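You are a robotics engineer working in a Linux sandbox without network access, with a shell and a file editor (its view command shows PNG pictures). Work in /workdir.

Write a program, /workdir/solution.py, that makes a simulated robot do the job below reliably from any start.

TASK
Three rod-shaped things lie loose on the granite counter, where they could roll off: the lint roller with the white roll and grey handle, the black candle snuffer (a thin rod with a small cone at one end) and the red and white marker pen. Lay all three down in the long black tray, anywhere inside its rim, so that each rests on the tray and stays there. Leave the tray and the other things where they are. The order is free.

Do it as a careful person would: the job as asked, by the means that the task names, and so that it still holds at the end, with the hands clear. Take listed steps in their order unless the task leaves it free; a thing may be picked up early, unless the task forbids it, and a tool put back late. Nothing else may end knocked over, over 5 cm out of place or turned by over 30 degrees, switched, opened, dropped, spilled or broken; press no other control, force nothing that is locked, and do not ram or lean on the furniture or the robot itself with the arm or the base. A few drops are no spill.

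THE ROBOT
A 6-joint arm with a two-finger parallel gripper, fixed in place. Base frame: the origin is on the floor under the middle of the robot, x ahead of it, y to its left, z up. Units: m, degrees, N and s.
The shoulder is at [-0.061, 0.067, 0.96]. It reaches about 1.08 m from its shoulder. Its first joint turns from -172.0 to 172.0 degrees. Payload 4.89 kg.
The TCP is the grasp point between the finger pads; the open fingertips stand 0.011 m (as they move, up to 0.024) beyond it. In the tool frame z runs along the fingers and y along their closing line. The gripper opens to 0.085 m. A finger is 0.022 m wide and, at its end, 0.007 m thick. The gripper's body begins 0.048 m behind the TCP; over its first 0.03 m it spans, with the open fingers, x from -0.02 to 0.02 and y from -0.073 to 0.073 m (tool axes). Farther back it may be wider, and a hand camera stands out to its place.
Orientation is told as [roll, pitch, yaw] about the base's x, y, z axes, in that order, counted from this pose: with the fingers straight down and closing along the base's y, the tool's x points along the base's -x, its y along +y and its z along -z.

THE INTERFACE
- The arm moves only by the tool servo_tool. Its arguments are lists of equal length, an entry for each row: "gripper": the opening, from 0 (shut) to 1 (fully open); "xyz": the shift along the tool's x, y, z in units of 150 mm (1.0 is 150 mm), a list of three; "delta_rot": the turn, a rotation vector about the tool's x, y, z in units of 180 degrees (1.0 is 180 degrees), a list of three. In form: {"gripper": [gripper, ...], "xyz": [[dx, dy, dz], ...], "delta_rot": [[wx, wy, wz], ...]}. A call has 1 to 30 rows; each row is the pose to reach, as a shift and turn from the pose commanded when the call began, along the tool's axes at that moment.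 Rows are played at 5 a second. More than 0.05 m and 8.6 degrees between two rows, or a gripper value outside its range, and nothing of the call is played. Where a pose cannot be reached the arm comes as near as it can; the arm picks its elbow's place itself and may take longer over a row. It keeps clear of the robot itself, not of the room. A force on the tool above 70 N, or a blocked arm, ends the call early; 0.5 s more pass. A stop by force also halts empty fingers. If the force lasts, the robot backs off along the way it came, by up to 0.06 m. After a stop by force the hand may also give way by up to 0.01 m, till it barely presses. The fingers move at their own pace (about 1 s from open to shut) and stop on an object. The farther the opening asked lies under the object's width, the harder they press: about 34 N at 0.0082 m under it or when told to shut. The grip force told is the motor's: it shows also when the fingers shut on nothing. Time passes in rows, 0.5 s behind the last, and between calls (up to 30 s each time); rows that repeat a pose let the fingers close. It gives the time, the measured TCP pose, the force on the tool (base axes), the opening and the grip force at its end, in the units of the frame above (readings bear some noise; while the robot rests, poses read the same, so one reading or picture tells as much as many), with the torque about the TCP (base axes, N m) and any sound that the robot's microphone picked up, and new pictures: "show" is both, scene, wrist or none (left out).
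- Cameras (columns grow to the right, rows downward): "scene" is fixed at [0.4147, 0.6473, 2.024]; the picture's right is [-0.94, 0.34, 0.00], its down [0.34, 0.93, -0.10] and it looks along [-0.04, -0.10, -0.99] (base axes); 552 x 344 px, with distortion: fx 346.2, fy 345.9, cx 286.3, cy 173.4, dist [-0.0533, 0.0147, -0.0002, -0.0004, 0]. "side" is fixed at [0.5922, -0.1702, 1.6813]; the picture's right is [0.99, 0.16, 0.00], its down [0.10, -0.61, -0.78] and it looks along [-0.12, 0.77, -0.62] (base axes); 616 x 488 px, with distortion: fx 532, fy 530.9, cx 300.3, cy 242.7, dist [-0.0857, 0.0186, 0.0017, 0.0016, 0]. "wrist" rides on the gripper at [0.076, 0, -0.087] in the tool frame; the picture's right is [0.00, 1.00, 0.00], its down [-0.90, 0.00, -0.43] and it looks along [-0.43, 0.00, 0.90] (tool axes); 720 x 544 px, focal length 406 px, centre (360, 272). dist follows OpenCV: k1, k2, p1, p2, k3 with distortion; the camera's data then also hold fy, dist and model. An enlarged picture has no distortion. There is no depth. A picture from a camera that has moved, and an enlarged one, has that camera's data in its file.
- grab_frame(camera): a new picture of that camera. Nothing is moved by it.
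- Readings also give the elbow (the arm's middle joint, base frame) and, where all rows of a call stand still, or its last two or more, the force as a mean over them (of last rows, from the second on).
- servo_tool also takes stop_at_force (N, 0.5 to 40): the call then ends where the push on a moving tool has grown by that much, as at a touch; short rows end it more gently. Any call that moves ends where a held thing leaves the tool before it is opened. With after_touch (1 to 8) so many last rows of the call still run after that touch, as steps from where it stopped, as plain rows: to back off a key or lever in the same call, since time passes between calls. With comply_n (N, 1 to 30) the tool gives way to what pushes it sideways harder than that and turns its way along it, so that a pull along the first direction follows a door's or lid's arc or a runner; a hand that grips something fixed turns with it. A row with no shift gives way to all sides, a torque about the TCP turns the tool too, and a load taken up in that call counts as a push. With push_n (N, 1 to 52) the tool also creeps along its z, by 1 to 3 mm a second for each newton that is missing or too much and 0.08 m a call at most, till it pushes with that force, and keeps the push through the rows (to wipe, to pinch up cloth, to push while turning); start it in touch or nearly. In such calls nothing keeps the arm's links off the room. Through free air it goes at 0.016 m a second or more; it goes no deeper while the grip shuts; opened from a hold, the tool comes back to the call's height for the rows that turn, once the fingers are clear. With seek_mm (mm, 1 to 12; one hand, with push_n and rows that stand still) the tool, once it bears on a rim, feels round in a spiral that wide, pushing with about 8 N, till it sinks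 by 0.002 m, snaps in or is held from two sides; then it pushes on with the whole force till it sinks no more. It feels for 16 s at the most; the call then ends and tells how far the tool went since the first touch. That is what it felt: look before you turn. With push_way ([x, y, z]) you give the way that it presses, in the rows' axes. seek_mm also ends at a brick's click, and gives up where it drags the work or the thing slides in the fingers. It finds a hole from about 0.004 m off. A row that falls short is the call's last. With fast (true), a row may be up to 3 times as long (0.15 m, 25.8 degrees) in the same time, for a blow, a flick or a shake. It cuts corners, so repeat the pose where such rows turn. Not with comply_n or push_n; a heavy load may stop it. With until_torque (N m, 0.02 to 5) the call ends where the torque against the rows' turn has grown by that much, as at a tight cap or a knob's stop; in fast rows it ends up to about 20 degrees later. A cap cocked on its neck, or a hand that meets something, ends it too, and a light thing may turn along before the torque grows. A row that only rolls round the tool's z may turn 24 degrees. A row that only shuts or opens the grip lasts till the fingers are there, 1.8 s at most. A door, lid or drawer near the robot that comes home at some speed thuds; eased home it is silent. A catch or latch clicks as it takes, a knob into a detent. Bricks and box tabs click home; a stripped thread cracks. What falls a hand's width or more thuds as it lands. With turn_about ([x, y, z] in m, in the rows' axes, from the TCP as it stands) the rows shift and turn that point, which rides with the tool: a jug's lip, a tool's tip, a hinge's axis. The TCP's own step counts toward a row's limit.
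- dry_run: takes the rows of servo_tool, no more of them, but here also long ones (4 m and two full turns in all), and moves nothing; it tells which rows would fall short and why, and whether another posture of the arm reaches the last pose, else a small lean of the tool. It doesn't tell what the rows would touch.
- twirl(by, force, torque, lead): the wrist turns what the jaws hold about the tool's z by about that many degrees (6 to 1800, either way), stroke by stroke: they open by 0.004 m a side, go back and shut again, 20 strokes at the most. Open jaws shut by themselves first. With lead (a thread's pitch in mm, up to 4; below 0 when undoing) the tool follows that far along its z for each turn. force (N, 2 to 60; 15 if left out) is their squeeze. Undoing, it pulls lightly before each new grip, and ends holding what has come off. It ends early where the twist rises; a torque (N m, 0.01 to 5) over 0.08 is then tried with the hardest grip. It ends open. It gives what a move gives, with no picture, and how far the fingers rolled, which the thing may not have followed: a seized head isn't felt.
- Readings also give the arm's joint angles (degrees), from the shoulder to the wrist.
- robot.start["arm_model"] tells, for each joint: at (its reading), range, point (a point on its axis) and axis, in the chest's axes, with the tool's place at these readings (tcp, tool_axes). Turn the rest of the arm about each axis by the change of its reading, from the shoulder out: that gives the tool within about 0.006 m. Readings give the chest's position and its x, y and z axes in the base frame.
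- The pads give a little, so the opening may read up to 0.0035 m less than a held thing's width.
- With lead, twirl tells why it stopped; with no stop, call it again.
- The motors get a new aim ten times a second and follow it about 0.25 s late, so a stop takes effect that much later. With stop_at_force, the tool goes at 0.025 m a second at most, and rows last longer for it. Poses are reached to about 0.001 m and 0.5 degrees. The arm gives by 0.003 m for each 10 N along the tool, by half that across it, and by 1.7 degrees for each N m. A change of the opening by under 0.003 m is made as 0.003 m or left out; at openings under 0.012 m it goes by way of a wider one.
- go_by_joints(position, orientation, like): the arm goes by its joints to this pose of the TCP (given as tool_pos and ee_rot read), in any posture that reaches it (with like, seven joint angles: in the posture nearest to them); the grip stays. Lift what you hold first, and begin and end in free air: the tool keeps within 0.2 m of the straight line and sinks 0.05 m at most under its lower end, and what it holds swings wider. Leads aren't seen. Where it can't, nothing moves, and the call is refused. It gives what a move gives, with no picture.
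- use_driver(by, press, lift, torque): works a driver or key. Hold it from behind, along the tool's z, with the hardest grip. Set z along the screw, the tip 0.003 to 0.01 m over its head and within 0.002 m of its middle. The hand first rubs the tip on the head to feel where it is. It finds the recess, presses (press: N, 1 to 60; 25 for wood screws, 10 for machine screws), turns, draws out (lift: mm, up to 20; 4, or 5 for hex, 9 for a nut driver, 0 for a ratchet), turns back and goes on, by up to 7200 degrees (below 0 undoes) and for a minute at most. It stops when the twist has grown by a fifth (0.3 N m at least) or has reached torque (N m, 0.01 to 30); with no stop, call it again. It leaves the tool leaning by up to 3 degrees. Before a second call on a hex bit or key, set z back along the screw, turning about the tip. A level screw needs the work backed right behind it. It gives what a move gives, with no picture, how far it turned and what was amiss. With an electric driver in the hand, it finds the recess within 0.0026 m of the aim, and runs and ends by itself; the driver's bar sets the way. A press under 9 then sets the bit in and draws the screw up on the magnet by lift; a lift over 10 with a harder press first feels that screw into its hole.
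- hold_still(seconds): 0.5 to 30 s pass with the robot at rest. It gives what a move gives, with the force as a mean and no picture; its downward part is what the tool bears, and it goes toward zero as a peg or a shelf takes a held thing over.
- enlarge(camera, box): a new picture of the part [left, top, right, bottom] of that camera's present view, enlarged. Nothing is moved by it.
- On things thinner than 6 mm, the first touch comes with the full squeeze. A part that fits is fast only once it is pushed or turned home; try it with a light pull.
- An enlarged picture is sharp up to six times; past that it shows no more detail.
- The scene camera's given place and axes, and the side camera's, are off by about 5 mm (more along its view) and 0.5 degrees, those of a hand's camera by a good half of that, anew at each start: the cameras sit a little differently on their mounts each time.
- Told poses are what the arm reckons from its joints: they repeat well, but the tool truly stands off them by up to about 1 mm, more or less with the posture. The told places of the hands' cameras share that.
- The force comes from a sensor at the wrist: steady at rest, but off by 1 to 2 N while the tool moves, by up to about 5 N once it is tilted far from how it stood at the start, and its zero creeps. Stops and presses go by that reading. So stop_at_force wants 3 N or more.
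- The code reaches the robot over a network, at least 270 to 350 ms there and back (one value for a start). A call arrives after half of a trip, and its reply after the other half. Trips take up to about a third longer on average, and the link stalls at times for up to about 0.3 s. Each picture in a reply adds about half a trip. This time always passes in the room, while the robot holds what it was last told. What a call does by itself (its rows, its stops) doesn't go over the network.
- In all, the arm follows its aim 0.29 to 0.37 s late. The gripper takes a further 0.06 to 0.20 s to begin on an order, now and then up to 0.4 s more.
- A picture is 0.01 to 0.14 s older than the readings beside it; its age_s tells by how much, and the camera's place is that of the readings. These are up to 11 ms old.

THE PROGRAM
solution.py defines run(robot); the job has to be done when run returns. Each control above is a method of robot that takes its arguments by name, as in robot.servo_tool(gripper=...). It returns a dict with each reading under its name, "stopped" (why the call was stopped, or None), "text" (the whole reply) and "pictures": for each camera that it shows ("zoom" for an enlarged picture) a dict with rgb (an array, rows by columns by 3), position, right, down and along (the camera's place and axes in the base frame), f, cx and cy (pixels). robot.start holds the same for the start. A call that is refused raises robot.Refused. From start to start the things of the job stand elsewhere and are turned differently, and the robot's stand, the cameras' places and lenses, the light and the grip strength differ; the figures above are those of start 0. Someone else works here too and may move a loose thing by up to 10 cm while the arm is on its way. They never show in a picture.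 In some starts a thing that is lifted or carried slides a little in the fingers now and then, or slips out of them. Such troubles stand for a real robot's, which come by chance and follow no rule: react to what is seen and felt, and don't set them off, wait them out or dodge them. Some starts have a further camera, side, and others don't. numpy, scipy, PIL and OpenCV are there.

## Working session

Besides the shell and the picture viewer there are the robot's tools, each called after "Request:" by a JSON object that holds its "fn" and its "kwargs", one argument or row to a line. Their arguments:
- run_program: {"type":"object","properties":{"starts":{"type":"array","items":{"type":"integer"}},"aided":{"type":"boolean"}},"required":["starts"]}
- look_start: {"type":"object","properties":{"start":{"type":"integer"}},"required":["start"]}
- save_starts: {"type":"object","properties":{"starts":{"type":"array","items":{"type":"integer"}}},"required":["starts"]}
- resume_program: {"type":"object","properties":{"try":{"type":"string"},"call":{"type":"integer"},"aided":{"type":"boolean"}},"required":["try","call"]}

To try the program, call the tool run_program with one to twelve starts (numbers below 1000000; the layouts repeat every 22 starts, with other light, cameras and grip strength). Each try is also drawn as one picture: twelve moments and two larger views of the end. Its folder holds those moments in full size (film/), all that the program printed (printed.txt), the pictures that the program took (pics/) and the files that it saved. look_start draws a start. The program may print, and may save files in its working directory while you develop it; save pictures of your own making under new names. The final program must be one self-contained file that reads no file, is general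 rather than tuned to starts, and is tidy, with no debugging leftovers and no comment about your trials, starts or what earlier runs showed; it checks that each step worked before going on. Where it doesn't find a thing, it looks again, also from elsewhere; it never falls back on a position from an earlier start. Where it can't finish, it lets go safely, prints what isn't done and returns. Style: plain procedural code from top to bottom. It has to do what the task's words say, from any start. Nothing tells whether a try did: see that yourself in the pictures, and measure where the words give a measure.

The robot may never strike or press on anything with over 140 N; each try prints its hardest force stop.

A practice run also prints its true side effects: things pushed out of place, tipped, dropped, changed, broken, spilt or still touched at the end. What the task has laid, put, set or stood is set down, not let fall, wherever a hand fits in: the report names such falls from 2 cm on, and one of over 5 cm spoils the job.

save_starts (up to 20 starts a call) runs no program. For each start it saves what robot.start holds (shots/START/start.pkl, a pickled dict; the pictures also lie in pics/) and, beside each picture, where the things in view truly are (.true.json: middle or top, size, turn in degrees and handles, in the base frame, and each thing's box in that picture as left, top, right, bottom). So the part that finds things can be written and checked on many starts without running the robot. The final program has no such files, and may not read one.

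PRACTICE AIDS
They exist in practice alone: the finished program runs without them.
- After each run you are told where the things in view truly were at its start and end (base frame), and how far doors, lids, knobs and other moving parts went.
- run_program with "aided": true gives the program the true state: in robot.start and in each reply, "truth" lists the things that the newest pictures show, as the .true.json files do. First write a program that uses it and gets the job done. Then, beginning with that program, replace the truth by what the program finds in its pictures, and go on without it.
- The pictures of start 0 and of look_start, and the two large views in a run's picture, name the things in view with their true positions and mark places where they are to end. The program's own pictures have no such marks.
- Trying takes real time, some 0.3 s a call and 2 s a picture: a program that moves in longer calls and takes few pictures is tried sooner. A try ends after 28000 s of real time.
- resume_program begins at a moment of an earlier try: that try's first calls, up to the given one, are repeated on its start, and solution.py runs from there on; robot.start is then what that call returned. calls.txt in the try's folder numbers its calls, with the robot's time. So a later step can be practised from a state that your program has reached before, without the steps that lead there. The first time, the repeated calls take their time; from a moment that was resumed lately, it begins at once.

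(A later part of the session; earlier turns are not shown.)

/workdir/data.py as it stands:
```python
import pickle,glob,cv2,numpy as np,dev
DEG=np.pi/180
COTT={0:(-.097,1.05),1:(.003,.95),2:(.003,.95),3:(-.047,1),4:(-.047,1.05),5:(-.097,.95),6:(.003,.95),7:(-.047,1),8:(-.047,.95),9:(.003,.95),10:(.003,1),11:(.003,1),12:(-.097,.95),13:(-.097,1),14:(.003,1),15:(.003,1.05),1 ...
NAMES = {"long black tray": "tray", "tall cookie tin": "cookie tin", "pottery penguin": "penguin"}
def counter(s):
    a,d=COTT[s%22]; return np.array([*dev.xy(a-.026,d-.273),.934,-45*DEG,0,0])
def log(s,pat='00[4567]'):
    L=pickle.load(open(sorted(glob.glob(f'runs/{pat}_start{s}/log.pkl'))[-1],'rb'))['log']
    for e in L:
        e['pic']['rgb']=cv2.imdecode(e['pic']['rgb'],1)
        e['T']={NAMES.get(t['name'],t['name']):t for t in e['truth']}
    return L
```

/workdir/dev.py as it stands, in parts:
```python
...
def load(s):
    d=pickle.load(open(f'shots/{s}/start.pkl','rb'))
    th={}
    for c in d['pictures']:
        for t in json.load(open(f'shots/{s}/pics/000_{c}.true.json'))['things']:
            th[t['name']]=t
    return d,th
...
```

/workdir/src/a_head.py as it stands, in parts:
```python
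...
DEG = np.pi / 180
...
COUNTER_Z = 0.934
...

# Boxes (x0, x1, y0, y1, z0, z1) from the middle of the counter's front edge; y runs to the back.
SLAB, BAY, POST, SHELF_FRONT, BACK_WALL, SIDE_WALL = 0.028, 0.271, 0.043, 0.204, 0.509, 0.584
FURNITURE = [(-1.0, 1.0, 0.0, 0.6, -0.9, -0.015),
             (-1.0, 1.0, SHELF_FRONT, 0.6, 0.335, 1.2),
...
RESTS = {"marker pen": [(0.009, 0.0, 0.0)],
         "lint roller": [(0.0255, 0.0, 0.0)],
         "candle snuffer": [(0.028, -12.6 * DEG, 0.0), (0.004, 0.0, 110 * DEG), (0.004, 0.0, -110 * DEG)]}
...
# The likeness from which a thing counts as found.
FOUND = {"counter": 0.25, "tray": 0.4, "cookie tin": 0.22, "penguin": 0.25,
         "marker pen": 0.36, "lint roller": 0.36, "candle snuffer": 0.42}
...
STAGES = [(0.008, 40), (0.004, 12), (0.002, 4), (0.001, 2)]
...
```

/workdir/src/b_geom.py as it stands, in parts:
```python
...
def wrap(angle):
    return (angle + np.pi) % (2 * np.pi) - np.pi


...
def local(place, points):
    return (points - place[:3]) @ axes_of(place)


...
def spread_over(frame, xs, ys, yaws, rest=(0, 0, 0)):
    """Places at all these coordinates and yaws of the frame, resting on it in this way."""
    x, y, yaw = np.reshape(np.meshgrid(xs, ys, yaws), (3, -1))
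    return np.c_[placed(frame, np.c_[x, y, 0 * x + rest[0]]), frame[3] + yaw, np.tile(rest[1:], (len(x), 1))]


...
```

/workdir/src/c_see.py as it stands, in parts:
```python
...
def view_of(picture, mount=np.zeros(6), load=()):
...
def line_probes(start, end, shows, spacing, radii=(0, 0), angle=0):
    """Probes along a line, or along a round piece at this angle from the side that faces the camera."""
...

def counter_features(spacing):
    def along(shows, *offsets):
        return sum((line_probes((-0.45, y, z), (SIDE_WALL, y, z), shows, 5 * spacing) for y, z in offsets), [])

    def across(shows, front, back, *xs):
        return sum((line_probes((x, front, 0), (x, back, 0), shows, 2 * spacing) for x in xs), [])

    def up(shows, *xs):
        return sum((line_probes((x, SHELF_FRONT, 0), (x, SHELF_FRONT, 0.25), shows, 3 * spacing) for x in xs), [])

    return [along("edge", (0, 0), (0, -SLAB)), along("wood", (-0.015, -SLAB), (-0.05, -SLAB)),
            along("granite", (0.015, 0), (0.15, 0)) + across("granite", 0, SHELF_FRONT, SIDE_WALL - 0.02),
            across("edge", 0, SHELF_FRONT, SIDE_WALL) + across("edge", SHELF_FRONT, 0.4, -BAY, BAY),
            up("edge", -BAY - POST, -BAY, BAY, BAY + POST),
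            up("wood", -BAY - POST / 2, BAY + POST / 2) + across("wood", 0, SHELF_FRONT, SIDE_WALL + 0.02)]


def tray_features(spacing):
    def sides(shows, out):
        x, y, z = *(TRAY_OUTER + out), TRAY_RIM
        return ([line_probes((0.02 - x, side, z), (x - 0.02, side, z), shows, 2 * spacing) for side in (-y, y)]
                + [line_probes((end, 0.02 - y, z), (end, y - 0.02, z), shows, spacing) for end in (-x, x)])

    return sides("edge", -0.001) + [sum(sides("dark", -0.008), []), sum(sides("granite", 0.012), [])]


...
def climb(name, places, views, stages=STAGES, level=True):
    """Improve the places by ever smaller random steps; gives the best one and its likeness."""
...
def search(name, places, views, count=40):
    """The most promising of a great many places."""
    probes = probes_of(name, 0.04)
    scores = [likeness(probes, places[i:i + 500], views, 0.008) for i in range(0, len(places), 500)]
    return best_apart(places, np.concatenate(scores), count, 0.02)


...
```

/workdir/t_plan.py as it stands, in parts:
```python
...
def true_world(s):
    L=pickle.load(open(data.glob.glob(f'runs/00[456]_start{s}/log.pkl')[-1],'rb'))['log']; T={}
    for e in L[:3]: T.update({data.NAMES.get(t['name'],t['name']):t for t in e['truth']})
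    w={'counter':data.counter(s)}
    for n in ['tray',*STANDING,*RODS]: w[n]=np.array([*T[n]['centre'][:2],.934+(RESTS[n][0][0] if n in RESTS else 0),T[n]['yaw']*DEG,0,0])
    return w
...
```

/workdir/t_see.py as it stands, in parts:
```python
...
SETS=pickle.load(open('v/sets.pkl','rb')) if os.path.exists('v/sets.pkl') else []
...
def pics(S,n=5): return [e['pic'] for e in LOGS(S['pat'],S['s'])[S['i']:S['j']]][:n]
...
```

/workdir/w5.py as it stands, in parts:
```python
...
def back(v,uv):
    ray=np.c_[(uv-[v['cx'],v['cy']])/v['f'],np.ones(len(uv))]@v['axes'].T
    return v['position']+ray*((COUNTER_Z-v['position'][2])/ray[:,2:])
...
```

```bash
cd /workdir && cat > w26.py <<'E'
exec(open('t_see.py').read())
import sys,glob
SHELF_TOP=.378
def fa(spacing):
    def along(shows, y, z): return line_probes((-0.45, y, z), (SIDE_WALL, y, z), shows, 4 * spacing)
    def across(shows, x): return line_probes((x, 0, 0), (x, SHELF_FRONT, 0), shows, 2 * spacing)
    def up(shows, x): return line_probes((x, SHELF_FRONT, 0.05), (x, SHELF_FRONT, 0.45), shows, 3 * spacing)
    F=[along("edge",0,0),along("edge",0,-SLAB),along("wood",-.015,-SLAB)+along("wood",-.05,-SLAB),along("granite",.015,0),along("granite",.1,0),
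       across("edge",SIDE_WALL),across("wood",SIDE_WALL+.02),across("granite",SIDE_WALL-.02),line_probes((-BAY,SHELF_FRONT,SHELF_TOP),(BAY,SHELF_FRONT,SHELF_TOP),'edge',3*spacing)]
    for s in (-1,1):
        F+=[up("edge",s*BAY),up("edge",s*(BAY+POST)),up("wood",s*(BAY+POST/2))]
    return F
def fb(spacing):
    def along(shows, y, z): return line_probes((-0.45, y, z), (SIDE_WALL, y, z), shows, 4 * spacing)
    def across(shows, x): return line_probes((x, 0, 0), (x, SHELF_FRONT, 0), shows, 2 * spacing)
    def up(shows, x): return line_probes((x, SHELF_FRONT, 0.05), (x, SHELF_FRONT, 0.45), shows, 3 * spacing)
    F=[along("edge",0,0),along("edge",0,-SLAB),along("wood",-.015,-SLAB)+along("wood",-.05,-SLAB),along("granite",.015,0),along("granite",.1,0),
       across("edge",SIDE_WALL)+across("wood",SIDE_WALL+.02),across("granite",SIDE_WALL-.02),line_probes((-BAY,SHELF_FRONT,SHELF_TOP),(BAY,SHELF_FRONT,SHELF_TOP),'edge',3*spacing)]
    for s in (-1,1):
        F+=[up("edge",s*BAY)+up("edge",s*(BAY+POST))]
    return F+[up("wood",BAY+POST/2)+up("wood",-BAY-POST/2)]
places = np.vstack([spread_over(np.array([0, 0, COUNTER_Z, yaw, 0, 0]), np.arange(-0.3, 0.31, 0.03),
                                    np.arange(0.4, 1.0, 0.025), [0]) for yaw in np.arange(0, 360, 3) * DEG])
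for s in map(int,sys.argv[1:]):
  st=pickle.load(open(f'shots/{s}/start.pkl','rb')); c=data.counter(s); out=f'{s}'
  for cams in (['scene'],['scene','side','wrist']):
    V=[view_of(st['pictures'][cam]) for cam in cams if cam in st['pictures']]
    for counter_features in (fa,fb):
        p,sc=climb('counter',search('counter',places,V),V,[(.016,40),*STAGES[:2]])
        far=np.linalg.norm(places[:,:2]-c[:2],axis=1)>.15
        q,sf=climb('counter',search('counter',places[far],V),V,[(.016,40),*STAGES[:2]])
        out+=f' | {sc:.2f} {(local(c,p[:3])[:2]*1000).round()} {wrap(p[3]-c[3])/DEG:.1f} ({sf:.2f} {np.linalg.norm(q[:2]-c[:2])*1000:.0f})'
  print(out,len(V),flush=True)
E
export OMP_NUM_THREADS=1 OPENBLAS_NUM_THREADS=1; (python w26.py $(seq 0 19) > v/o1.txt &  python w26.py $(seq 20 39) > v/o2.txt; wait); cat v/o1.txt v/o2.txt
```

```text
0 | 0.52 [-2.  9.] -0.2 (0.33 575) | 0.54 [ 0. 10.] -0.0 (0.34 575) | 0.50 [0. 3.] 0.6 (0.31 570) | 0.50 [-3.  2.] 0.2 (0.31 566) 3
1 | 0.55 [ 4. 11.] 0.5 (0.30 537) | 0.56 [ 3. 13.] 0.2 (0.34 537) | 0.49 [0. 7.] -0.1 (0.30 708) | 0.51 [-1. 11.] -0.1 (0.33 537) 3
2 | 0.57 [-8.  9.] 0.7 (0.32 545) | 0.56 [-6. 11.] 0.7 (0.36 549) | 0.52 [-1. -1.] 0.3 (0.28 529) | 0.53 [-1. -1.] 0.2 (0.35 560) 3
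3 | 0.44 [ 1. 18.] -0.4 (0.30 577) | 0.49 [ 4. 19.] -0.4 (0.34 544) | 0.46 [ 3. 10.] 0.7 (0.31 559) | 0.48 [ 3. 18.] -0.7 (0.37 555) 3
4 | 0.51 [-3.  0.] -0.8 (0.31 392) | 0.53 [ 3. -1.] -0.1 (0.30 564) | 0.53 [-0. -8.] -0.6 (0.28 544) | 0.55 [ 0. -7.] -0.5 (0.29 564) 3
5 | 0.51 [6. 2.] -0.4 (0.38 125) | 0.50 [8. 3.] -0.4 (0.38 118) | 0.53 [4. 2.] -0.1 (0.32 585) | 0.54 [6. 2.] -0.4 (0.34 201) 3
6 | 0.48 [-1.  2.] -0.0 (0.28 238) | 0.47 [-0.  3.] 0.0 (0.30 694) | 0.48 [-3.  2.] -0.2 (0.30 203) | 0.49 [0. 2.] -0.0 (0.32 228) 3
7 | 0.55 [-7. -6.] -0.4 (0.31 197) | 0.52 [-4. -4.] -0.0 (0.34 196) | 0.55 [-4. -3.] 0.1 (0.28 191) | 0.54 [-4. -3.] 0.0 (0.33 196) 3
8 | 0.54 [-5.  7.] 0.2 (0.34 476) | 0.52 [-1. 11.] 0.8 (0.38 476) | 0.57 [-5.  9.] 0.0 (0.31 219) | 0.58 [-5.  7.] 0.1 (0.36 207) 3
9 | 0.52 [1. 0.] 0.7 (0.30 572) | 0.53 [ 3. -2.] 0.8 (0.36 548) | 0.52 [ 1. -3.] 0.5 (0.28 521) | 0.55 [ 0. -4.] -0.2 (0.29 205) 3
10 | 0.47 [11.  1.] 0.9 (0.36 221) | 0.46 [12.  1.] 0.9 (0.36 229) | 0.51 [0. 2.] 0.0 (0.32 191) | 0.51 [3. 1.] 0.4 (0.38 50) 3
11 | 0.48 [11. -2.] 0.0 (0.33 203) | 0.47 [10. -2.] 0.1 (0.34 189) | 0.40 [21.  0.] 1.2 (0.33 66) | 0.43 [42.  1.] 2.1 (0.35 203) 3
12 | 0.45 [-3. -2.] -0.5 (0.33 233) | 0.44 [-4. -3.] -0.4 (0.37 233) | 0.50 [-4. -0.] -0.1 (0.27 512) | 0.53 [-4. -0.] 0.1 (0.30 222) 3
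13 | 0.52 [6. 1.] 0.4 (0.29 208) | 0.55 [4. 1.] 0.1 (0.32 238) | 0.49 [2. 4.] -0.2 (0.30 207) | 0.50 [3. 1.] 0.1 (0.29 457) 3
14 | 0.47 [ 0. -2.] 0.1 (0.28 447) | 0.48 [ 2. -5.] -0.2 (0.29 268) | 0.43 [1. 3.] 1.0 (0.26 469) | 0.44 [-1. -3.] -0.0 (0.32 509) 3
15 | 0.49 [-8.  1.] 0.0 (0.30 207) | 0.51 [-10.  -4.] -0.6 (0.35 203) | 0.52 [-7.  1.] -0.3 (0.32 560) | 0.51 [-8. -1.] -0.4 (0.34 552) 3
16 | 0.48 [7. 4.] 1.1 (0.32 585) | 0.54 [ 4. 10.] -0.3 (0.34 575) | 0.52 [6. 8.] -0.1 (0.32 692) | 0.58 [2. 1.] 0.4 (0.29 223) 3
17 | 0.42 [ -6. -11.] -0.6 (0.31 214) | 0.43 [ -5. -11.] -0.5 (0.32 204) | 0.46 [ 3. -2.] 0.9 (0.28 622) | 0.47 [ 1. -6.] 0.5 (0.32 201) 3
18 | 0.54 [-17.   9.] -0.5 (0.29 356) | 0.53 [-16.   9.] -0.5 (0.33 563) | 0.51 [-3.  8.] 1.1 (0.30 98) | 0.49 [-3.  9.] 0.8 (0.31 566) 3
19 | 0.54 [ 1. -5.] 0.5 (0.31 547) | 0.52 [ 2. -5.] 0.7 (0.32 246) | 0.50 [ 1. -4.] 0.4 (0.29 545) | 0.50 [-1. -4.] 0.5 (0.33 543) 3
20 | 0.46 [11.  2.] 0.5 (0.31 568) | 0.47 [11.  4.] 0.3 (0.31 271) | 0.38 [-8.  5.] 0.2 (0.26 830) | 0.42 [-3.  3.] -0.9 (0.28 830) 3
21 | 0.48 [12.  2.] 0.9 (0.33 71) | 0.52 [12.  1.] 0.8 (0.30 244) | 0.50 [-3.  3.] -0.6 (0.28 247) | 0.53 [-4. -2.] -0.0 (0.31 560) 3
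22 | 0.48 [ 2. -4.] 0.1 (0.29 567) | 0.47 [ 5. -5.] 0.1 (0.32 573) | 0.43 [ 1. -2.] 0.5 (0.28 598) | 0.46 [-2. -4.] -0.3 (0.32 216) 3
23 | 0.51 [-0. 10.] 0.0 (0.31 114) | 0.50 [-4.  9.] -0.1 (0.40 499) | 0.53 [-4.  8.] -0.0 (0.30 133) | 0.53 [-7.  7.] -0.5 (0.33 238) 3
24 | 0.43 [8. 1.] -0.4 (0.28 244) | 0.46 [8. 1.] -0.4 (0.31 244) | 0.46 [5. 2.] -0.6 (0.27 322) | 0.47 [7. 2.] -0.2 (0.31 74) 3
25 | 0.53 [-18.   2.] -1.3 (0.34 560) | 0.53 [-13.  -3.] -0.5 (0.39 565) | 0.51 [-13.   1.] -0.8 (0.34 571) | 0.53 [-2. -0.] 0.3 (0.38 571) 3
26 | 0.52 [-10.  -8.] 0.1 (0.30 173) | 0.52 [ 0. -5.] 0.9 (0.34 538) | 0.51 [-4. -5.] 0.9 (0.28 502) | 0.51 [-2. -5.] 0.9 (0.30 516) 3
27 | 0.53 [ 0. -3.] 0.2 (0.32 217) | 0.55 [-2. -2.] -0.4 (0.36 215) | 0.44 [ 3. -0.] 0.6 (0.29 143) | 0.49 [ 0. -2.] -0.0 (0.32 206) 3
28 | 0.52 [13.  5.] 0.4 (0.29 576) | 0.52 [12.  7.] 0.6 (0.30 173) | 0.54 [11.  6.] 0.6 (0.30 711) | 0.55 [12.  5.] 0.6 (0.33 237) 3
29 | 0.43 [14.  2.] 0.2 (0.32 571) | 0.47 [13.  2.] 0.2 (0.32 239) | 0.41 [15.  3.] 0.1 (0.31 574) | 0.44 [14.  3.] 0.2 (0.33 578) 3
30 | 0.49 [ 0. 12.] 0.2 (0.28 483) | 0.50 [-0. 13.] 0.2 (0.32 472) | 0.48 [2. 4.] -0.3 (0.26 376) | 0.48 [3. 5.] -0.4 (0.32 76) 3
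31 | 0.47 [17.  4.] 0.9 (0.33 110) | 0.48 [17.  5.] 1.4 (0.31 256) | 0.43 [ 3. -1.] -0.1 (0.27 234) | 0.44 [3. 0.] -0.2 (0.30 130) 3
32 | 0.53 [-9. -3.] 1.1 (0.31 384) | 0.53 [-11.  -5.] 0.6 (0.36 556) | 0.42 [-1.  8.] 0.4 (0.28 279) | 0.45 [-6.  5.] 0.2 (0.32 507) 3
33 | 0.42 [17.  7.] 1.3 (0.28 370) | 0.42 [15.  7.] 1.2 (0.32 255) | 0.40 [10.  7.] 0.9 (0.25 423) | 0.39 [7. 6.] 0.5 (0.30 252) 3
34 | 0.40 [-3. -2.] 0.3 (0.28 229) | 0.43 [-6. -3.] 0.0 (0.33 236) | 0.43 [-4. -2.] 0.4 (0.26 755) | 0.47 [-6. -1.] 0.2 (0.30 236) 3
35 | 0.46 [15.  1.] -0.4 (0.34 303) | 0.49 [17.  2.] -0.3 (0.37 228) | 0.50 [6. 3.] -0.7 (0.28 227) | 0.52 [3. 1.] -0.7 (0.34 226) 3
36 | 0.51 [-8.  1.] -0.6 (0.30 122) | 0.50 [-6.  1.] -0.4 (0.32 109) | 0.48 [-8.  0.] -0.9 (0.29 222) | 0.49 [-7. -1.] -0.7 (0.35 563) 3
37 | 0.50 [-4.  2.] -0.4 (0.31 552) | 0.49 [-5.  3.] -0.4 (0.32 199) | 0.54 [-1. -2.] 0.3 (0.30 527) | 0.55 [-2. -4.] 0.1 (0.33 526) 3
38 | 0.47 [9. 0.] 0.2 (0.36 233) | 0.48 [10.  1.] 0.5 (0.36 235) | 0.46 [ 5. -2.] 0.4 (0.32 580) | 0.46 [ 5. -2.] 0.4 (0.35 242) 3
39 | 0.45 [ 5. -2.] 0.5 (0.29 150) | 0.47 [8. 1.] 0.2 (0.30 211) | 0.49 [ 7. -4.] 0.8 (0.28 555) | 0.53 [ 1. -1.] 0.0 (0.32 510) 3
```

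```bash
cd /workdir && python - <<'E'
import re
s=open('src/c_see.py').read()
a=s.index('def counter_features'); b=s.index('def tray_features')
s=s[:a]+'''def counter_features(spacing):
    """The counter's front, the foot of the side wall, the front of the shelf and the two posts under it."""
    lines = [((-0.45, y, z), (SIDE_WALL, y, z), shows, 4 * spacing)
             for shows, y, z in (("edge", 0, 0), ("edge", 0, -SLAB), ("wood", -0.03, -SLAB),
                                 ("granite", 0.015, 0), ("granite", 0.1, 0))]
    lines += [((SIDE_WALL + out, 0, 0), (SIDE_WALL + out, SHELF_FRONT, 0), shows, 2 * spacing)
              for shows, out in (("granite", -0.02), ("edge", 0), ("wood", 0.02))]
    lines += [((-BAY, SHELF_FRONT, SHELF_TOP), (BAY, SHELF_FRONT, SHELF_TOP), "edge", 3 * spacing)]
    lines += [((side * x, SHELF_FRONT, 0.05), (side * x, SHELF_FRONT, 0.45), shows, 2 * spacing)
              for side in (-1, 1) for shows, x in (("edge", BAY), ("wood", BAY + POST / 2), ("edge", BAY + POST))]
    return [line_probes(*line) for line in lines]


'''+s[b:]
open('src/c_see.py','w').write(s)
s=open('src/a_head.py').read()
s=s.replace('''# Boxes (x0, x1, y0, y1, z0, z1) from the middle of the counter's front edge; y runs to the back.
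SLAB, BAY, POST, SHELF_FRONT, BACK_WALL, SIDE_WALL = 0.028, 0.271, 0.043, 0.204, 0.509, 0.584
''','''# The counter's frame lies on its front edge, in the middle of the bay under the shelf; y runs to the back.
SLAB, BAY, POST, SIDE_WALL = 0.028, 0.271, 0.043, 0.584
SHELF_FRONT, SHELF_TOP, BACK_WALL = 0.204, 0.378, 0.509
# The room that the furniture takes up, as boxes (x0, x1, y0, y1, z0, z1) in that frame.
''').replace('"counter": 0.25','"counter": 0.33')
open('src/a_head.py','w').write(s)
E
cat > w24.py <<'E'
exec(open('t_see.py').read())
import sys,glob
places = np.vstack([spread_over(np.array([0, 0, COUNTER_Z, yaw, 0, 0]), np.arange(-0.3, 0.31, 0.03),
                                    np.arange(0.4, 1.0, 0.025), [0]) for yaw in np.arange(0, 360, 3) * DEG])
for s in map(int,sys.argv[1:]):
    st=pickle.load(open(f'shots/{s}/start.pkl','rb')); c=data.counter(s); out=f'{s}'
    for cams in (['scene'],):
        V=[view_of(st['pictures'][cam]) for cam in cams if cam in st['pictures']]
        t=time.process_time(); p,sc=climb('counter',search('counter',places,V),V,[(.016,40),*STAGES[:2]]); t=time.process_time()-t
        far=np.linalg.norm(places[:,:2]-c[:2],axis=1)>.15
        q,sf=climb('counter',search('counter',places[far],V),V,[(.016,40),*STAGES[:2]])
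        out+=f' | {sc:.2f} {(local(c,p[:3])[:2]*1000).round()} {wrap(p[3]-c[3])/DEG:.1f} ({sf:.2f} {np.linalg.norm(q[:2]-c[:2])*1000:.0f}) {t:.1f}s'
    print(out,flush=True)
E
cat > w17.py <<'E'
exec(open('t_see.py').read())
import sys
rng=np.random.default_rng(0); R=[]
for S in SETS[int(sys.argv[1])::int(sys.argv[2])]:
  V=[view_of(p,S['mount']) for p in pics(S)]; c=S['P']['counter']
  c0=c+rng.uniform(-1,1,6)*[.02,.02,0,.03,0,0]
  shifts=np.arange(-.04,.041,.01)
  p,sc=climb('counter',spread_over(c0,shifts,shifts,np.arange(-2,3)*DEG),V)
  R.append([S['s'],sc,*local(c,p[:3])[:2]*1000,(p[3]-c[3])/DEG])
print(np.array(R).round(2))
E
export OMP_NUM_THREADS=1 OPENBLAS_NUM_THREADS=1; (python w24.py $(seq 0 39) > v/o1.txt &  python w17.py 0 2 > v/o2.txt; wait); cat v/o1.txt v/o2.txt
```

```text
0 | 0.52 [-1. 10.] -0.2 (0.32 574) 0.3s
1 | 0.56 [4. 9.] 0.4 (0.31 561) 0.4s
2 | 0.57 [-6.  9.] 0.9 (0.32 551) 0.3s
3 | 0.44 [ 2. 19.] -0.3 (0.32 594) 0.4s
4 | 0.52 [0. 2.] -0.5 (0.29 559) 0.4s
5 | 0.50 [7. 3.] -0.5 (0.39 118) 0.4s
6 | 0.48 [-1.  2.] -0.0 (0.28 239) 0.4s
7 | 0.55 [-7. -6.] -0.5 (0.31 200) 0.4s
8 | 0.54 [-6.  7.] -0.1 (0.34 473) 0.4s
9 | 0.52 [ 2. -1.] 0.8 (0.30 554) 0.4s
10 | 0.47 [12.  1.] 0.9 (0.36 219) 0.3s
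11 | 0.48 [14. -2.] 0.3 (0.31 244) 0.4s
12 | 0.43 [-3. -2.] -0.4 (0.32 233) 0.3s
13 | 0.51 [8. 2.] 0.5 (0.28 556) 0.3s
14 | 0.47 [-1. -3.] -0.3 (0.27 431) 0.4s
15 | 0.49 [-9. -1.] -0.4 (0.30 199) 0.4s
16 | 0.47 [8. 6.] 1.5 (0.32 586) 0.3s
17 | 0.42 [ -6. -10.] -0.5 (0.30 208) 0.3s
18 | 0.52 [-11.   9.] 0.1 (0.32 564) 0.4s
19 | 0.55 [ 2. -4.] 0.8 (0.31 547) 0.4s
20 | 0.46 [14.  2.] 0.6 (0.31 568) 0.4s
21 | 0.48 [11.  2.] 0.7 (0.30 581) 0.3s
22 | 0.48 [ 2. -4.] -0.0 (0.29 114) 0.4s
23 | 0.52 [-1.  9.] 0.0 (0.34 501) 0.4s
24 | 0.44 [5. 1.] -0.6 (0.26 515) 0.4s
25 | 0.53 [-16.   2.] -0.8 (0.35 562) 0.4s
26 | 0.53 [-15.  -9.] -0.6 (0.30 182) 0.4s
27 | 0.53 [ 2. -1.] 0.1 (0.33 566) 0.4s
28 | 0.53 [13.  4.] 0.4 (0.29 573) 0.3s
29 | 0.43 [16.  3.] 0.4 (0.30 560) 0.4s
30 | 0.50 [ 1. 12.] 0.4 (0.28 483) 0.4s
31 | 0.48 [18.  3.] 0.9 (0.28 540) 0.4s
32 | 0.53 [-10.  -4.] 1.0 (0.32 558) 0.3s
33 | 0.43 [13.  6.] 1.1 (0.29 384) 0.4s
34 | 0.41 [-3. -3.] 0.4 (0.28 235) 0.4s
35 | 0.46 [17.  2.] -0.4 (0.33 534) 0.4s
36 | 0.51 [-8.  1.] -0.6 (0.29 235) 0.3s
37 | 0.48 [-2.  3.] -0.2 (0.31 578) 0.3s
38 | 0.48 [13.  1.] 0.4 (0.36 236) 0.4s
39 | 0.45 [4. 1.] 0.0 (0.29 586) 0.4s
[[22.    0.44 -0.34 -0.13 -0.05]
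 [23.    0.43 -0.13  0.61  0.09]
 [24.    0.37 -1.94  0.69 -0.32]
 [25.    0.43 -0.36 -0.97 -0.  ]
 [25.    0.44 -2.28 -1.48 -0.05]
 [25.    0.43 -3.04 -1.24 -0.09]
 [26.    0.4   1.61  0.21  0.23]
 [27.    0.44 -0.3  -0.85 -0.02]
 [28.    0.4  -1.75 -1.21  0.01]
 [29.    0.44 -1.96  0.8  -0.13]
 [30.    0.43 -0.17  0.26 -0.12]
 [31.    0.43 -1.43 -0.72  0.09]
 [31.    0.45 -0.15 -0.76  0.08]
 [32.    0.44 -1.3   0.84 -0.02]
 [33.    0.36 -2.21 -1.12  0.17]
 [33.    0.38 -0.36 -0.45  0.06]
 [ 0.    0.43 -1.19 -0.24 -0.11]
 [ 0.    0.44 -2.4  -0.45 -0.16]
 [ 1.    0.45  0.37  0.01 -0.11]
 [ 1.    0.44  0.79 -0.22 -0.11]
 [ 2.    0.46 -2.57 -0.05  0.04]
 [ 2.    0.45 -0.86 -0.12  0.03]
 [ 3.    0.42 -4.16 -1.24 -0.04]
 [ 3.    0.42 -1.23 -1.14  0.07]
 [ 4.    0.42 -1.21  0.04 -0.01]
 [ 4.    0.41 -0.6  -0.27 -0.02]
 [ 5.    0.43 -2.12 -0.14 -0.04]
 [ 5.    0.43 -0.65 -0.46  0.08]
 [ 6.    0.43 -0.44 -0.36 -0.13]
 [ 6.    0.44 -2.08 -0.71 -0.13]
 [ 7.    0.45 -3.28 -0.93  0.1 ]
 [ 7.    0.46 -3.69 -0.64 -0.01]]
```

```bash
cd /workdir && python - <<'E'
s=open('t_plan.py').read()
s=s.replace("T[n]['yaw']*DEG,0,0])","T[n]['yaw']*DEG,RESTS[n][0][1] if n in RESTS else 0,0])")
open('t_plan.py','w').write(s)
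E
export OMP_NUM_THREADS=1 OPENBLAS_NUM_THREADS=1; (python t_plan.py $(seq 0 10) > v/o1.txt 2>&1 &  python t_plan.py $(seq 11 21) > v/o2.txt 2>&1; wait); cat v/o1.txt v/o2.txt
```

```text
0 lookout room [0.065 0.037 0.02  0.028 0.031 0.018 0.044 0.031 0.018] [1, 1, 1, 1, 1, 1, 1, 1]
0 marker c=7.3 s=0.000 roll=0 pitch=0 bite=0.0070 gap=0.035 yaw 189->141 r0 slot [-0.105  0.018] -174 h=0.040 n=2 free=0.0169 t=2.7
0 lint r c=5.0 s=0.030 roll=21 pitch=0 bite=0.0125 gap=0.070 yaw -45->-42 r0 slot [ 0.058 -0.   ] 3 h=0.040 n=4 free=0.0106 t=0.8
0 candle c=3.5 s=0.015 roll=-7 pitch=-20 bite=0.0180 gap=0.022 yaw 137->-49 r-7 slot [-0.065 -0.03 ] 174 h=0.046 n=4 free=0.0078 t=0.4
1 lookout room [0.101 0.089 0.066 0.06  0.054 0.048 0.089 0.077 0.073] [1, 1, 1, 1, 1, 1, 1, 1]
1 marker c=6.5 s=0.000 roll=0 pitch=0 bite=0.0070 gap=0.035 yaw 3->-39 r0 slot [ 0.105 -0.018] 6 h=0.040 n=2 free=0.0169 t=2.7
1 lint r c=4.4 s=0.030 roll=-14 pitch=10 bite=0.0143 gap=0.070 yaw 153->138 r0 slot [-0.058  0.   ] -177 h=0.040 n=4 free=0.0106 t=0.7
1 candle c=3.4 s=0.015 roll=0 pitch=-10 bite=0.0180 gap=0.022 yaw 135->132 r0 slot [0.065 0.03 ] -3 h=0.074 n=2 free=0.0083 t=0.5
2 lookout room [0.101 0.089 0.066 0.06  0.054 0.048 0.089 0.077 0.073] [1, 1, 1, 1, 1, 1, 1, 1]
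2 marker c=6.1 s=0.000 roll=0 pitch=0 bite=0.0070 gap=0.035 yaw 45->129 r0 slot [-0.105 -0.018] 174 h=0.040 n=2 free=0.0169 t=2.4
2 lint r c=3.8 s=0.030 roll=7 pitch=0 bite=0.0180 gap=0.070 yaw -45->-48 r-7 slot [ 0.058 -0.   ] -3 h=0.040 n=4 free=0.0106 t=0.7
2 candle c=3.4 s=0.015 roll=-7 pitch=0 bite=0.0180 gap=0.022 yaw 137->-37 r-7 slot [-0.065  0.03 ] -174 h=0.046 n=4 free=0.0078 t=0.3
3 lookout room [0.084 0.064 0.043 0.045 0.044 0.034 0.068 0.055 0.046] [1, 1, 1, 1, 1, 1, 1, 1]
3 marker c=9.9 s=0.000 roll=0 pitch=-20 bite=0.0034 gap=0.035 yaw 67->36 r0 slot [-0.053 -0.018] -6 h=0.040 n=2 free=0.0186 t=2.2
3 lint r c=6.7 s=0.030 roll=14 pitch=-20 bite=0.0130 gap=0.070 yaw 44->39 r0 slot [0.058 0.006] -3 h=0.041 n=2 free=0.0084 t=0.6
3 candle c=6.6 s=0.015 roll=0 pitch=-20 bite=0.0180 gap=0.022 yaw 129->48 r0 slot [-0.065  0.03 ] -174 h=0.073 n=4 free=0.0039 t=0.3
4 lookout room [0.065 0.046 0.024 0.026 0.025 0.014 0.046 0.035 0.029] [1, 1, 1, 1, 1, 1, 1, 1]
4 marker c=6.2 s=0.000 roll=0 pitch=0 bite=0.0070 gap=0.035 yaw -55->-51 r0 slot [-0.105 -0.018] 174 h=0.040 n=2 free=0.0169 t=2.4
4 lint r c=4.4 s=0.030 roll=-21 pitch=10 bite=0.0108 gap=0.070 yaw 135->132 r0 slot [ 0.058 -0.   ] -3 h=0.041 n=4 free=0.0106 t=0.8
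4 candle c=3.2 s=0.015 roll=0 pitch=-10 bite=0.0180 gap=0.022 yaw 139->-42 r0 slot [-0.065  0.03 ] -177 h=0.046 n=4 free=0.0083 t=0.3
5 lookout room [0.102 0.072 0.057 0.066 0.068 0.059 0.088 0.068 0.05 ] [1, 1, 1, 1, 1, 1, 1, 1]
5 marker c=7.9 s=0.000 roll=7 pitch=0 bite=0.0051 gap=0.026 yaw 58->129 r7 slot [-0.105 -0.018] 174 h=0.040 n=2 free=0.0169 t=2.5
5 lint r c=4.5 s=0.030 roll=-14 pitch=-10 bite=0.0143 gap=0.070 yaw 68->132 r0 slot [ 0.058 -0.   ] -3 h=0.040 n=4 free=0.0106 t=0.7
5 candle c=3.4 s=0.015 roll=-7 pitch=0 bite=0.0180 gap=0.022 yaw 137->-37 r-7 slot [-0.065  0.03 ] -174 h=0.046 n=4 free=0.0078 t=0.3
6 lookout room [0.101 0.089 0.066 0.06  0.054 0.048 0.089 0.077 0.073] [1, 1, 1, 1, 1, 1, 1, 1]
6 marker c=6.0 s=0.000 roll=0 pitch=0 bite=0.0070 gap=0.035 yaw 45->129 r0 slot [-0.105 -0.018] 174 h=0.040 n=2 free=0.0169 t=2.6
6 lint r c=3.6 s=0.030 roll=14 pitch=-10 bite=0.0143 gap=0.070 yaw 31->132 r0 slot [ 0.058 -0.   ] -3 h=0.040 n=4 free=0.0106 t=0.7
6 candle c=2.2 s=0.015 roll=0 pitch=0 bite=0.0180 gap=0.022 yaw 143->138 r0 slot [-0.065  0.03 ] -177 h=0.046 n=4 free=0.0083 t=0.3
7 lookout room [0.084 0.064 0.043 0.045 0.044 0.034 0.068 0.055 0.046] [1, 1, 1, 1, 1, 1, 1, 1]
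7 marker c=6.2 s=0.000 roll=0 pitch=0 bite=0.0070 gap=0.035 yaw 132->129 r0 slot [0.105 0.018] 174 h=0.040 n=4 free=0.0163 t=2.7
7 lint r c=4.8 s=0.030 roll=-7 pitch=-10 bite=0.0180 gap=0.070 yaw 127->132 r0 slot [-0.058  0.   ] 177 h=0.040 n=2 free=0.0087 t=0.6
7 candle c=3.4 s=0.015 roll=0 pitch=-10 bite=0.0180 gap=0.022 yaw 135->138 r0 slot [ 0.065 -0.03 ] 3 h=0.074 n=2 free=0.0083 t=0.5
8 lookout room [0.102 0.081 0.062 0.064 0.062 0.054 0.089 0.073 0.062] [1, 1, 1, 1, 1, 1, 1, 1]
8 marker c=6.3 s=0.000 roll=0 pitch=0 bite=0.0070 gap=0.035 yaw -27->-39 r0 slot [ 0.105 -0.018] 6 h=0.040 n=2 free=0.0169 t=2.3
8 lint r c=4.4 s=0.030 roll=-7 pitch=10 bite=0.0180 gap=0.070 yaw 174->138 r7 slot [-0.058  0.   ] -177 h=0.040 n=4 free=0.0106 t=0.7
8 candle c=3.4 s=0.015 roll=0 pitch=-10 bite=0.0180 gap=0.022 yaw 135->132 r0 slot [0.065 0.03 ] -3 h=0.074 n=2 free=0.0083 t=0.5
9 lookout room [0.101 0.089 0.066 0.06  0.054 0.048 0.089 0.077 0.073] [1, 1, 1, 1, 1, 1, 1, 1]
9 marker c=7.6 s=0.018 roll=7 pitch=0 bite=0.0051 gap=0.035 yaw 26->129 r7 slot [-0.105 -0.018] 174 h=0.040 n=2 free=0.0169 t=2.6
9 lint r c=4.5 s=0.030 roll=-14 pitch=-10 bite=0.0143 gap=0.070 yaw 46->-48 r0 slot [ 0.058 -0.   ] -3 h=0.040 n=4 free=0.0106 t=0.7
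9 candle c=3.4 s=0.015 roll=-7 pitch=0 bite=0.0180 gap=0.022 yaw 137->-37 r-7 slot [-0.065  0.03 ] -174 h=0.046 n=4 free=0.0078 t=0.4
10 lookout room [0.083 0.071 0.047 0.042 0.036 0.028 0.067 0.058 0.056] [1, 1, 1, 1, 1, 1, 1, 1]
10 marker c=6.5 s=0.000 roll=0 pitch=0 bite=0.0070 gap=0.035 yaw -52->-39 r0 slot [ 0.105 -0.018] 6 h=0.040 n=2 free=0.0169 t=2.6
10 lint r c=4.5 s=0.030 roll=-7 pitch=10 bite=0.0180 gap=0.070 yaw 177->138 r7 slot [-0.058  0.   ] -177 h=0.040 n=4 free=0.0106 t=0.8
10 candle c=3.6 s=0.015 roll=-7 pitch=0 bite=0.0180 gap=0.022 yaw 137->134 r-7 slot [0.065 0.03 ] -3 h=0.074 n=2 free=0.0083 t=0.5
11 lookout room [0.083 0.071 0.047 0.042 0.036 0.028 0.067 0.058 0.056] [1, 1, 1, 1, 1, 1, 1, 1]
11 marker c=12.5 s=0.000 roll=0 pitch=-10 bite=0.0052 gap=0.035 yaw 7->-42 r0 slot [ 0.105 -0.006] -177 h=0.040 n=2 free=0.0161 t=2.6
11 lint r c=10.1 s=0.050 roll=-14 pitch=-10 bite=0.0143 gap=0.070 yaw 48->-39 r14 slot [-0.058  0.012] -174 h=0.040 n=4 free=0.0100 t=0.7
11 candle c=8.2 s=0.035 roll=21 pitch=10 bite=0.0180 gap=0.022 yaw 48->-50 r21 slot [ 0.065 -0.03 ] -180 h=0.080 n=4 free=0.0080 t=0.3
12 lookout room [0.102 0.072 0.057 0.066 0.068 0.059 0.088 0.068 0.05 ] [1, 1, 1, 1, 1, 1, 1, 1]
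12 marker c=6.0 s=0.000 roll=0 pitch=0 bite=0.0070 gap=0.035 yaw 45->129 r0 slot [-0.105 -0.018] 174 h=0.040 n=2 free=0.0169 t=2.4
12 lint r c=3.7 s=0.030 roll=7 pitch=0 bite=0.0180 gap=0.070 yaw -45->-48 r-7 slot [ 0.058 -0.   ] -3 h=0.040 n=4 free=0.0106 t=0.7
12 candle c=3.1 s=0.015 roll=0 pitch=0 bite=0.0180 gap=0.022 yaw -37->138 r0 slot [-0.065  0.03 ] -177 h=0.046 n=4 free=0.0083 t=0.3
13 lookout room [0.084 0.055 0.039 0.047 0.05  0.039 0.066 0.05  0.034] [1, 1, 1, 1, 1, 1, 1, 1]
13 marker c=6.3 s=0.000 roll=0 pitch=0 bite=0.0070 gap=0.035 yaw 45->129 r0 slot [-0.105 -0.018] 174 h=0.040 n=2 free=0.0169 t=2.1
13 lint r c=4.0 s=0.030 roll=14 pitch=-10 bite=0.0143 gap=0.070 yaw -31->-48 r0 slot [ 0.058 -0.   ] -3 h=0.040 n=4 free=0.0106 t=0.7
13 candle c=3.1 s=0.015 roll=0 pitch=0 bite=0.0180 gap=0.022 yaw 131->-42 r0 slot [-0.065  0.03 ] -177 h=0.046 n=4 free=0.0083 t=0.2
14 lookout room [0.083 0.071 0.047 0.042 0.036 0.028 0.067 0.058 0.056] [1, 1, 1, 1, 1, 1, 1, 1]
14 marker c=6.8 s=0.036 roll=0 pitch=0 bite=0.0070 gap=0.037 yaw 45->129 r0 slot [-0.105 -0.018] 174 h=0.040 n=2 free=0.0169 t=2.5
14 lint r c=4.0 s=0.030 roll=14 pitch=10 bite=0.0143 gap=0.070 yaw -50->-48 r0 slot [ 0.058 -0.   ] -3 h=0.040 n=4 free=0.0106 t=0.7
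14 candle c=3.0 s=0.015 roll=0 pitch=0 bite=0.0180 gap=0.022 yaw -27->138 r0 slot [-0.065  0.03 ] -177 h=0.046 n=4 free=0.0083 t=0.3
15 lookout room [0.064 0.053 0.027 0.023 0.017 0.008 0.045 0.039 0.039] [1, 1, 1, 1, 1, 1, 1, 1]
15 marker c=7.3 s=0.000 roll=0 pitch=0 bite=0.0070 gap=0.035 yaw 95->141 r0 slot [-0.105  0.018] 6 h=0.040 n=2 free=0.0163 t=2.5
15 lint r c=5.6 s=0.030 roll=-21 pitch=10 bite=0.0108 gap=0.070 yaw 134->138 r0 slot [ 0.058 -0.   ] 3 h=0.041 n=4 free=0.0087 t=0.7
15 candle c=3.4 s=0.015 roll=-7 pitch=0 bite=0.0180 gap=0.022 yaw 137->-46 r-7 slot [-0.065 -0.03 ] 177 h=0.046 n=4 free=0.0083 t=0.4
16 lookout room [0.065 0.046 0.024 0.026 0.025 0.014 0.046 0.035 0.029] [1, 1, 1, 1, 1, 1, 1, 1]
16 marker c=7.1 s=-0.036 roll=0 pitch=0 bite=0.0070 gap=0.035 yaw 45->-39 r0 slot [-0.105  0.018] 6 h=0.040 n=2 free=0.0163 t=2.5
16 lint r c=6.1 s=-0.020 roll=-21 pitch=0 bite=0.0165 gap=0.041 yaw 135->141 r0 slot [ 0.058 -0.   ] 6 h=0.041 n=4 free=0.0132 t=0.7
16 candle c=4.8 s=0.015 roll=7 pitch=0 bite=0.0180 gap=0.022 yaw -32->131 r7 slot [-0.065 -0.03 ] 174 h=0.046 n=2 free=0.0051 t=0.3
17 lookout room [0.102 0.081 0.062 0.064 0.062 0.054 0.089 0.073 0.062] [1, 1, 1, 1, 1, 1, 1, 1]
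17 marker c=6.5 s=0.000 roll=0 pitch=0 bite=0.0070 gap=0.035 yaw 144->141 r0 slot [ 0.105 -0.018] -174 h=0.040 n=2 free=0.0163 t=2.6
17 lint r c=5.0 s=0.030 roll=-14 pitch=10 bite=0.0143 gap=0.070 yaw 155->138 r0 slot [-0.058  0.   ] -177 h=0.040 n=4 free=0.0087 t=0.7
17 candle c=3.4 s=0.015 roll=0 pitch=-10 bite=0.0180 gap=0.022 yaw 135->132 r0 slot [0.065 0.03 ] -3 h=0.074 n=2 free=0.0083 t=0.5
18 lookout room [0.102 0.072 0.057 0.066 0.068 0.059 0.088 0.068 0.05 ] [1, 1, 1, 1, 1, 1, 1, 1]
18 marker c=6.9 s=0.000 roll=7 pitch=0 bite=0.0051 gap=0.035 yaw 45->129 r7 slot [-0.105 -0.018] 174 h=0.040 n=2 free=0.0169 t=2.4
18 lint r c=4.4 s=0.030 roll=0 pitch=0 bite=0.0180 gap=0.070 yaw 43->-48 r0 slot [ 0.058 -0.   ] -3 h=0.040 n=4 free=0.0106 t=0.7
18 candle c=3.4 s=0.015 roll=-7 pitch=0 bite=0.0180 gap=0.022 yaw 137->-37 r-7 slot [-0.065  0.03 ] -174 h=0.046 n=4 free=0.0078 t=0.3
19 lookout room [0.065 0.046 0.024 0.026 0.025 0.014 0.046 0.035 0.029] [1, 1, 1, 1, 1, 1, 1, 1]
19 marker c=7.5 s=-0.018 roll=0 pitch=-10 bite=0.0052 gap=0.035 yaw 58->-39 r0 slot [-0.105  0.018] 6 h=0.040 n=2 free=0.0163 t=2.6
19 lint r c=5.4 s=0.030 roll=-21 pitch=10 bite=0.0108 gap=0.070 yaw 135->141 r0 slot [ 0.058 -0.   ] 6 h=0.041 n=4 free=0.0132 t=0.8
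19 candle c=5.0 s=0.015 roll=-7 pitch=0 bite=0.0180 gap=0.022 yaw 137->-49 r-7 slot [-0.065 -0.03 ] 174 h=0.046 n=4 free=0.0051 t=0.4
20 lookout room [0.084 0.064 0.043 0.045 0.044 0.034 0.068 0.055 0.046] [1, 1, 1, 1, 1, 1, 1, 1]
20 marker c=6.3 s=0.000 roll=0 pitch=0 bite=0.0070 gap=0.035 yaw 23->-39 r0 slot [-0.105  0.018] 6 h=0.040 n=2 free=0.0163 t=2.7
20 lint r c=4.6 s=0.030 roll=7 pitch=10 bite=0.0180 gap=0.070 yaw -45->-42 r0 slot [ 0.058 -0.   ] 3 h=0.040 n=4 free=0.0087 t=0.7
20 candle c=3.4 s=0.015 roll=-7 pitch=0 bite=0.0180 gap=0.022 yaw 137->-46 r-7 slot [-0.065 -0.03 ] 177 h=0.046 n=4 free=0.0083 t=0.4
21 lookout room [0.084 0.064 0.043 0.045 0.044 0.034 0.068 0.055 0.046] [1, 1, 1, 1, 1, 1, 1, 1]
21 marker c=6.4 s=0.000 roll=0 pitch=0 bite=0.0070 gap=0.035 yaw 26->-39 r0 slot [-0.105  0.018] 6 h=0.040 n=2 free=0.0163 t=2.7
21 lint r c=4.7 s=0.030 roll=-7 pitch=-10 bite=0.0180 gap=0.070 yaw 135->138 r0 slot [ 0.058 -0.   ] 3 h=0.040 n=4 free=0.0087 t=0.7
21 candle c=3.4 s=0.015 roll=-7 pitch=0 bite=0.0180 gap=0.022 yaw 137->-46 r-7 slot [-0.065 -0.03 ] 177 h=0.046 n=4 free=0.0083 t=0.4
```

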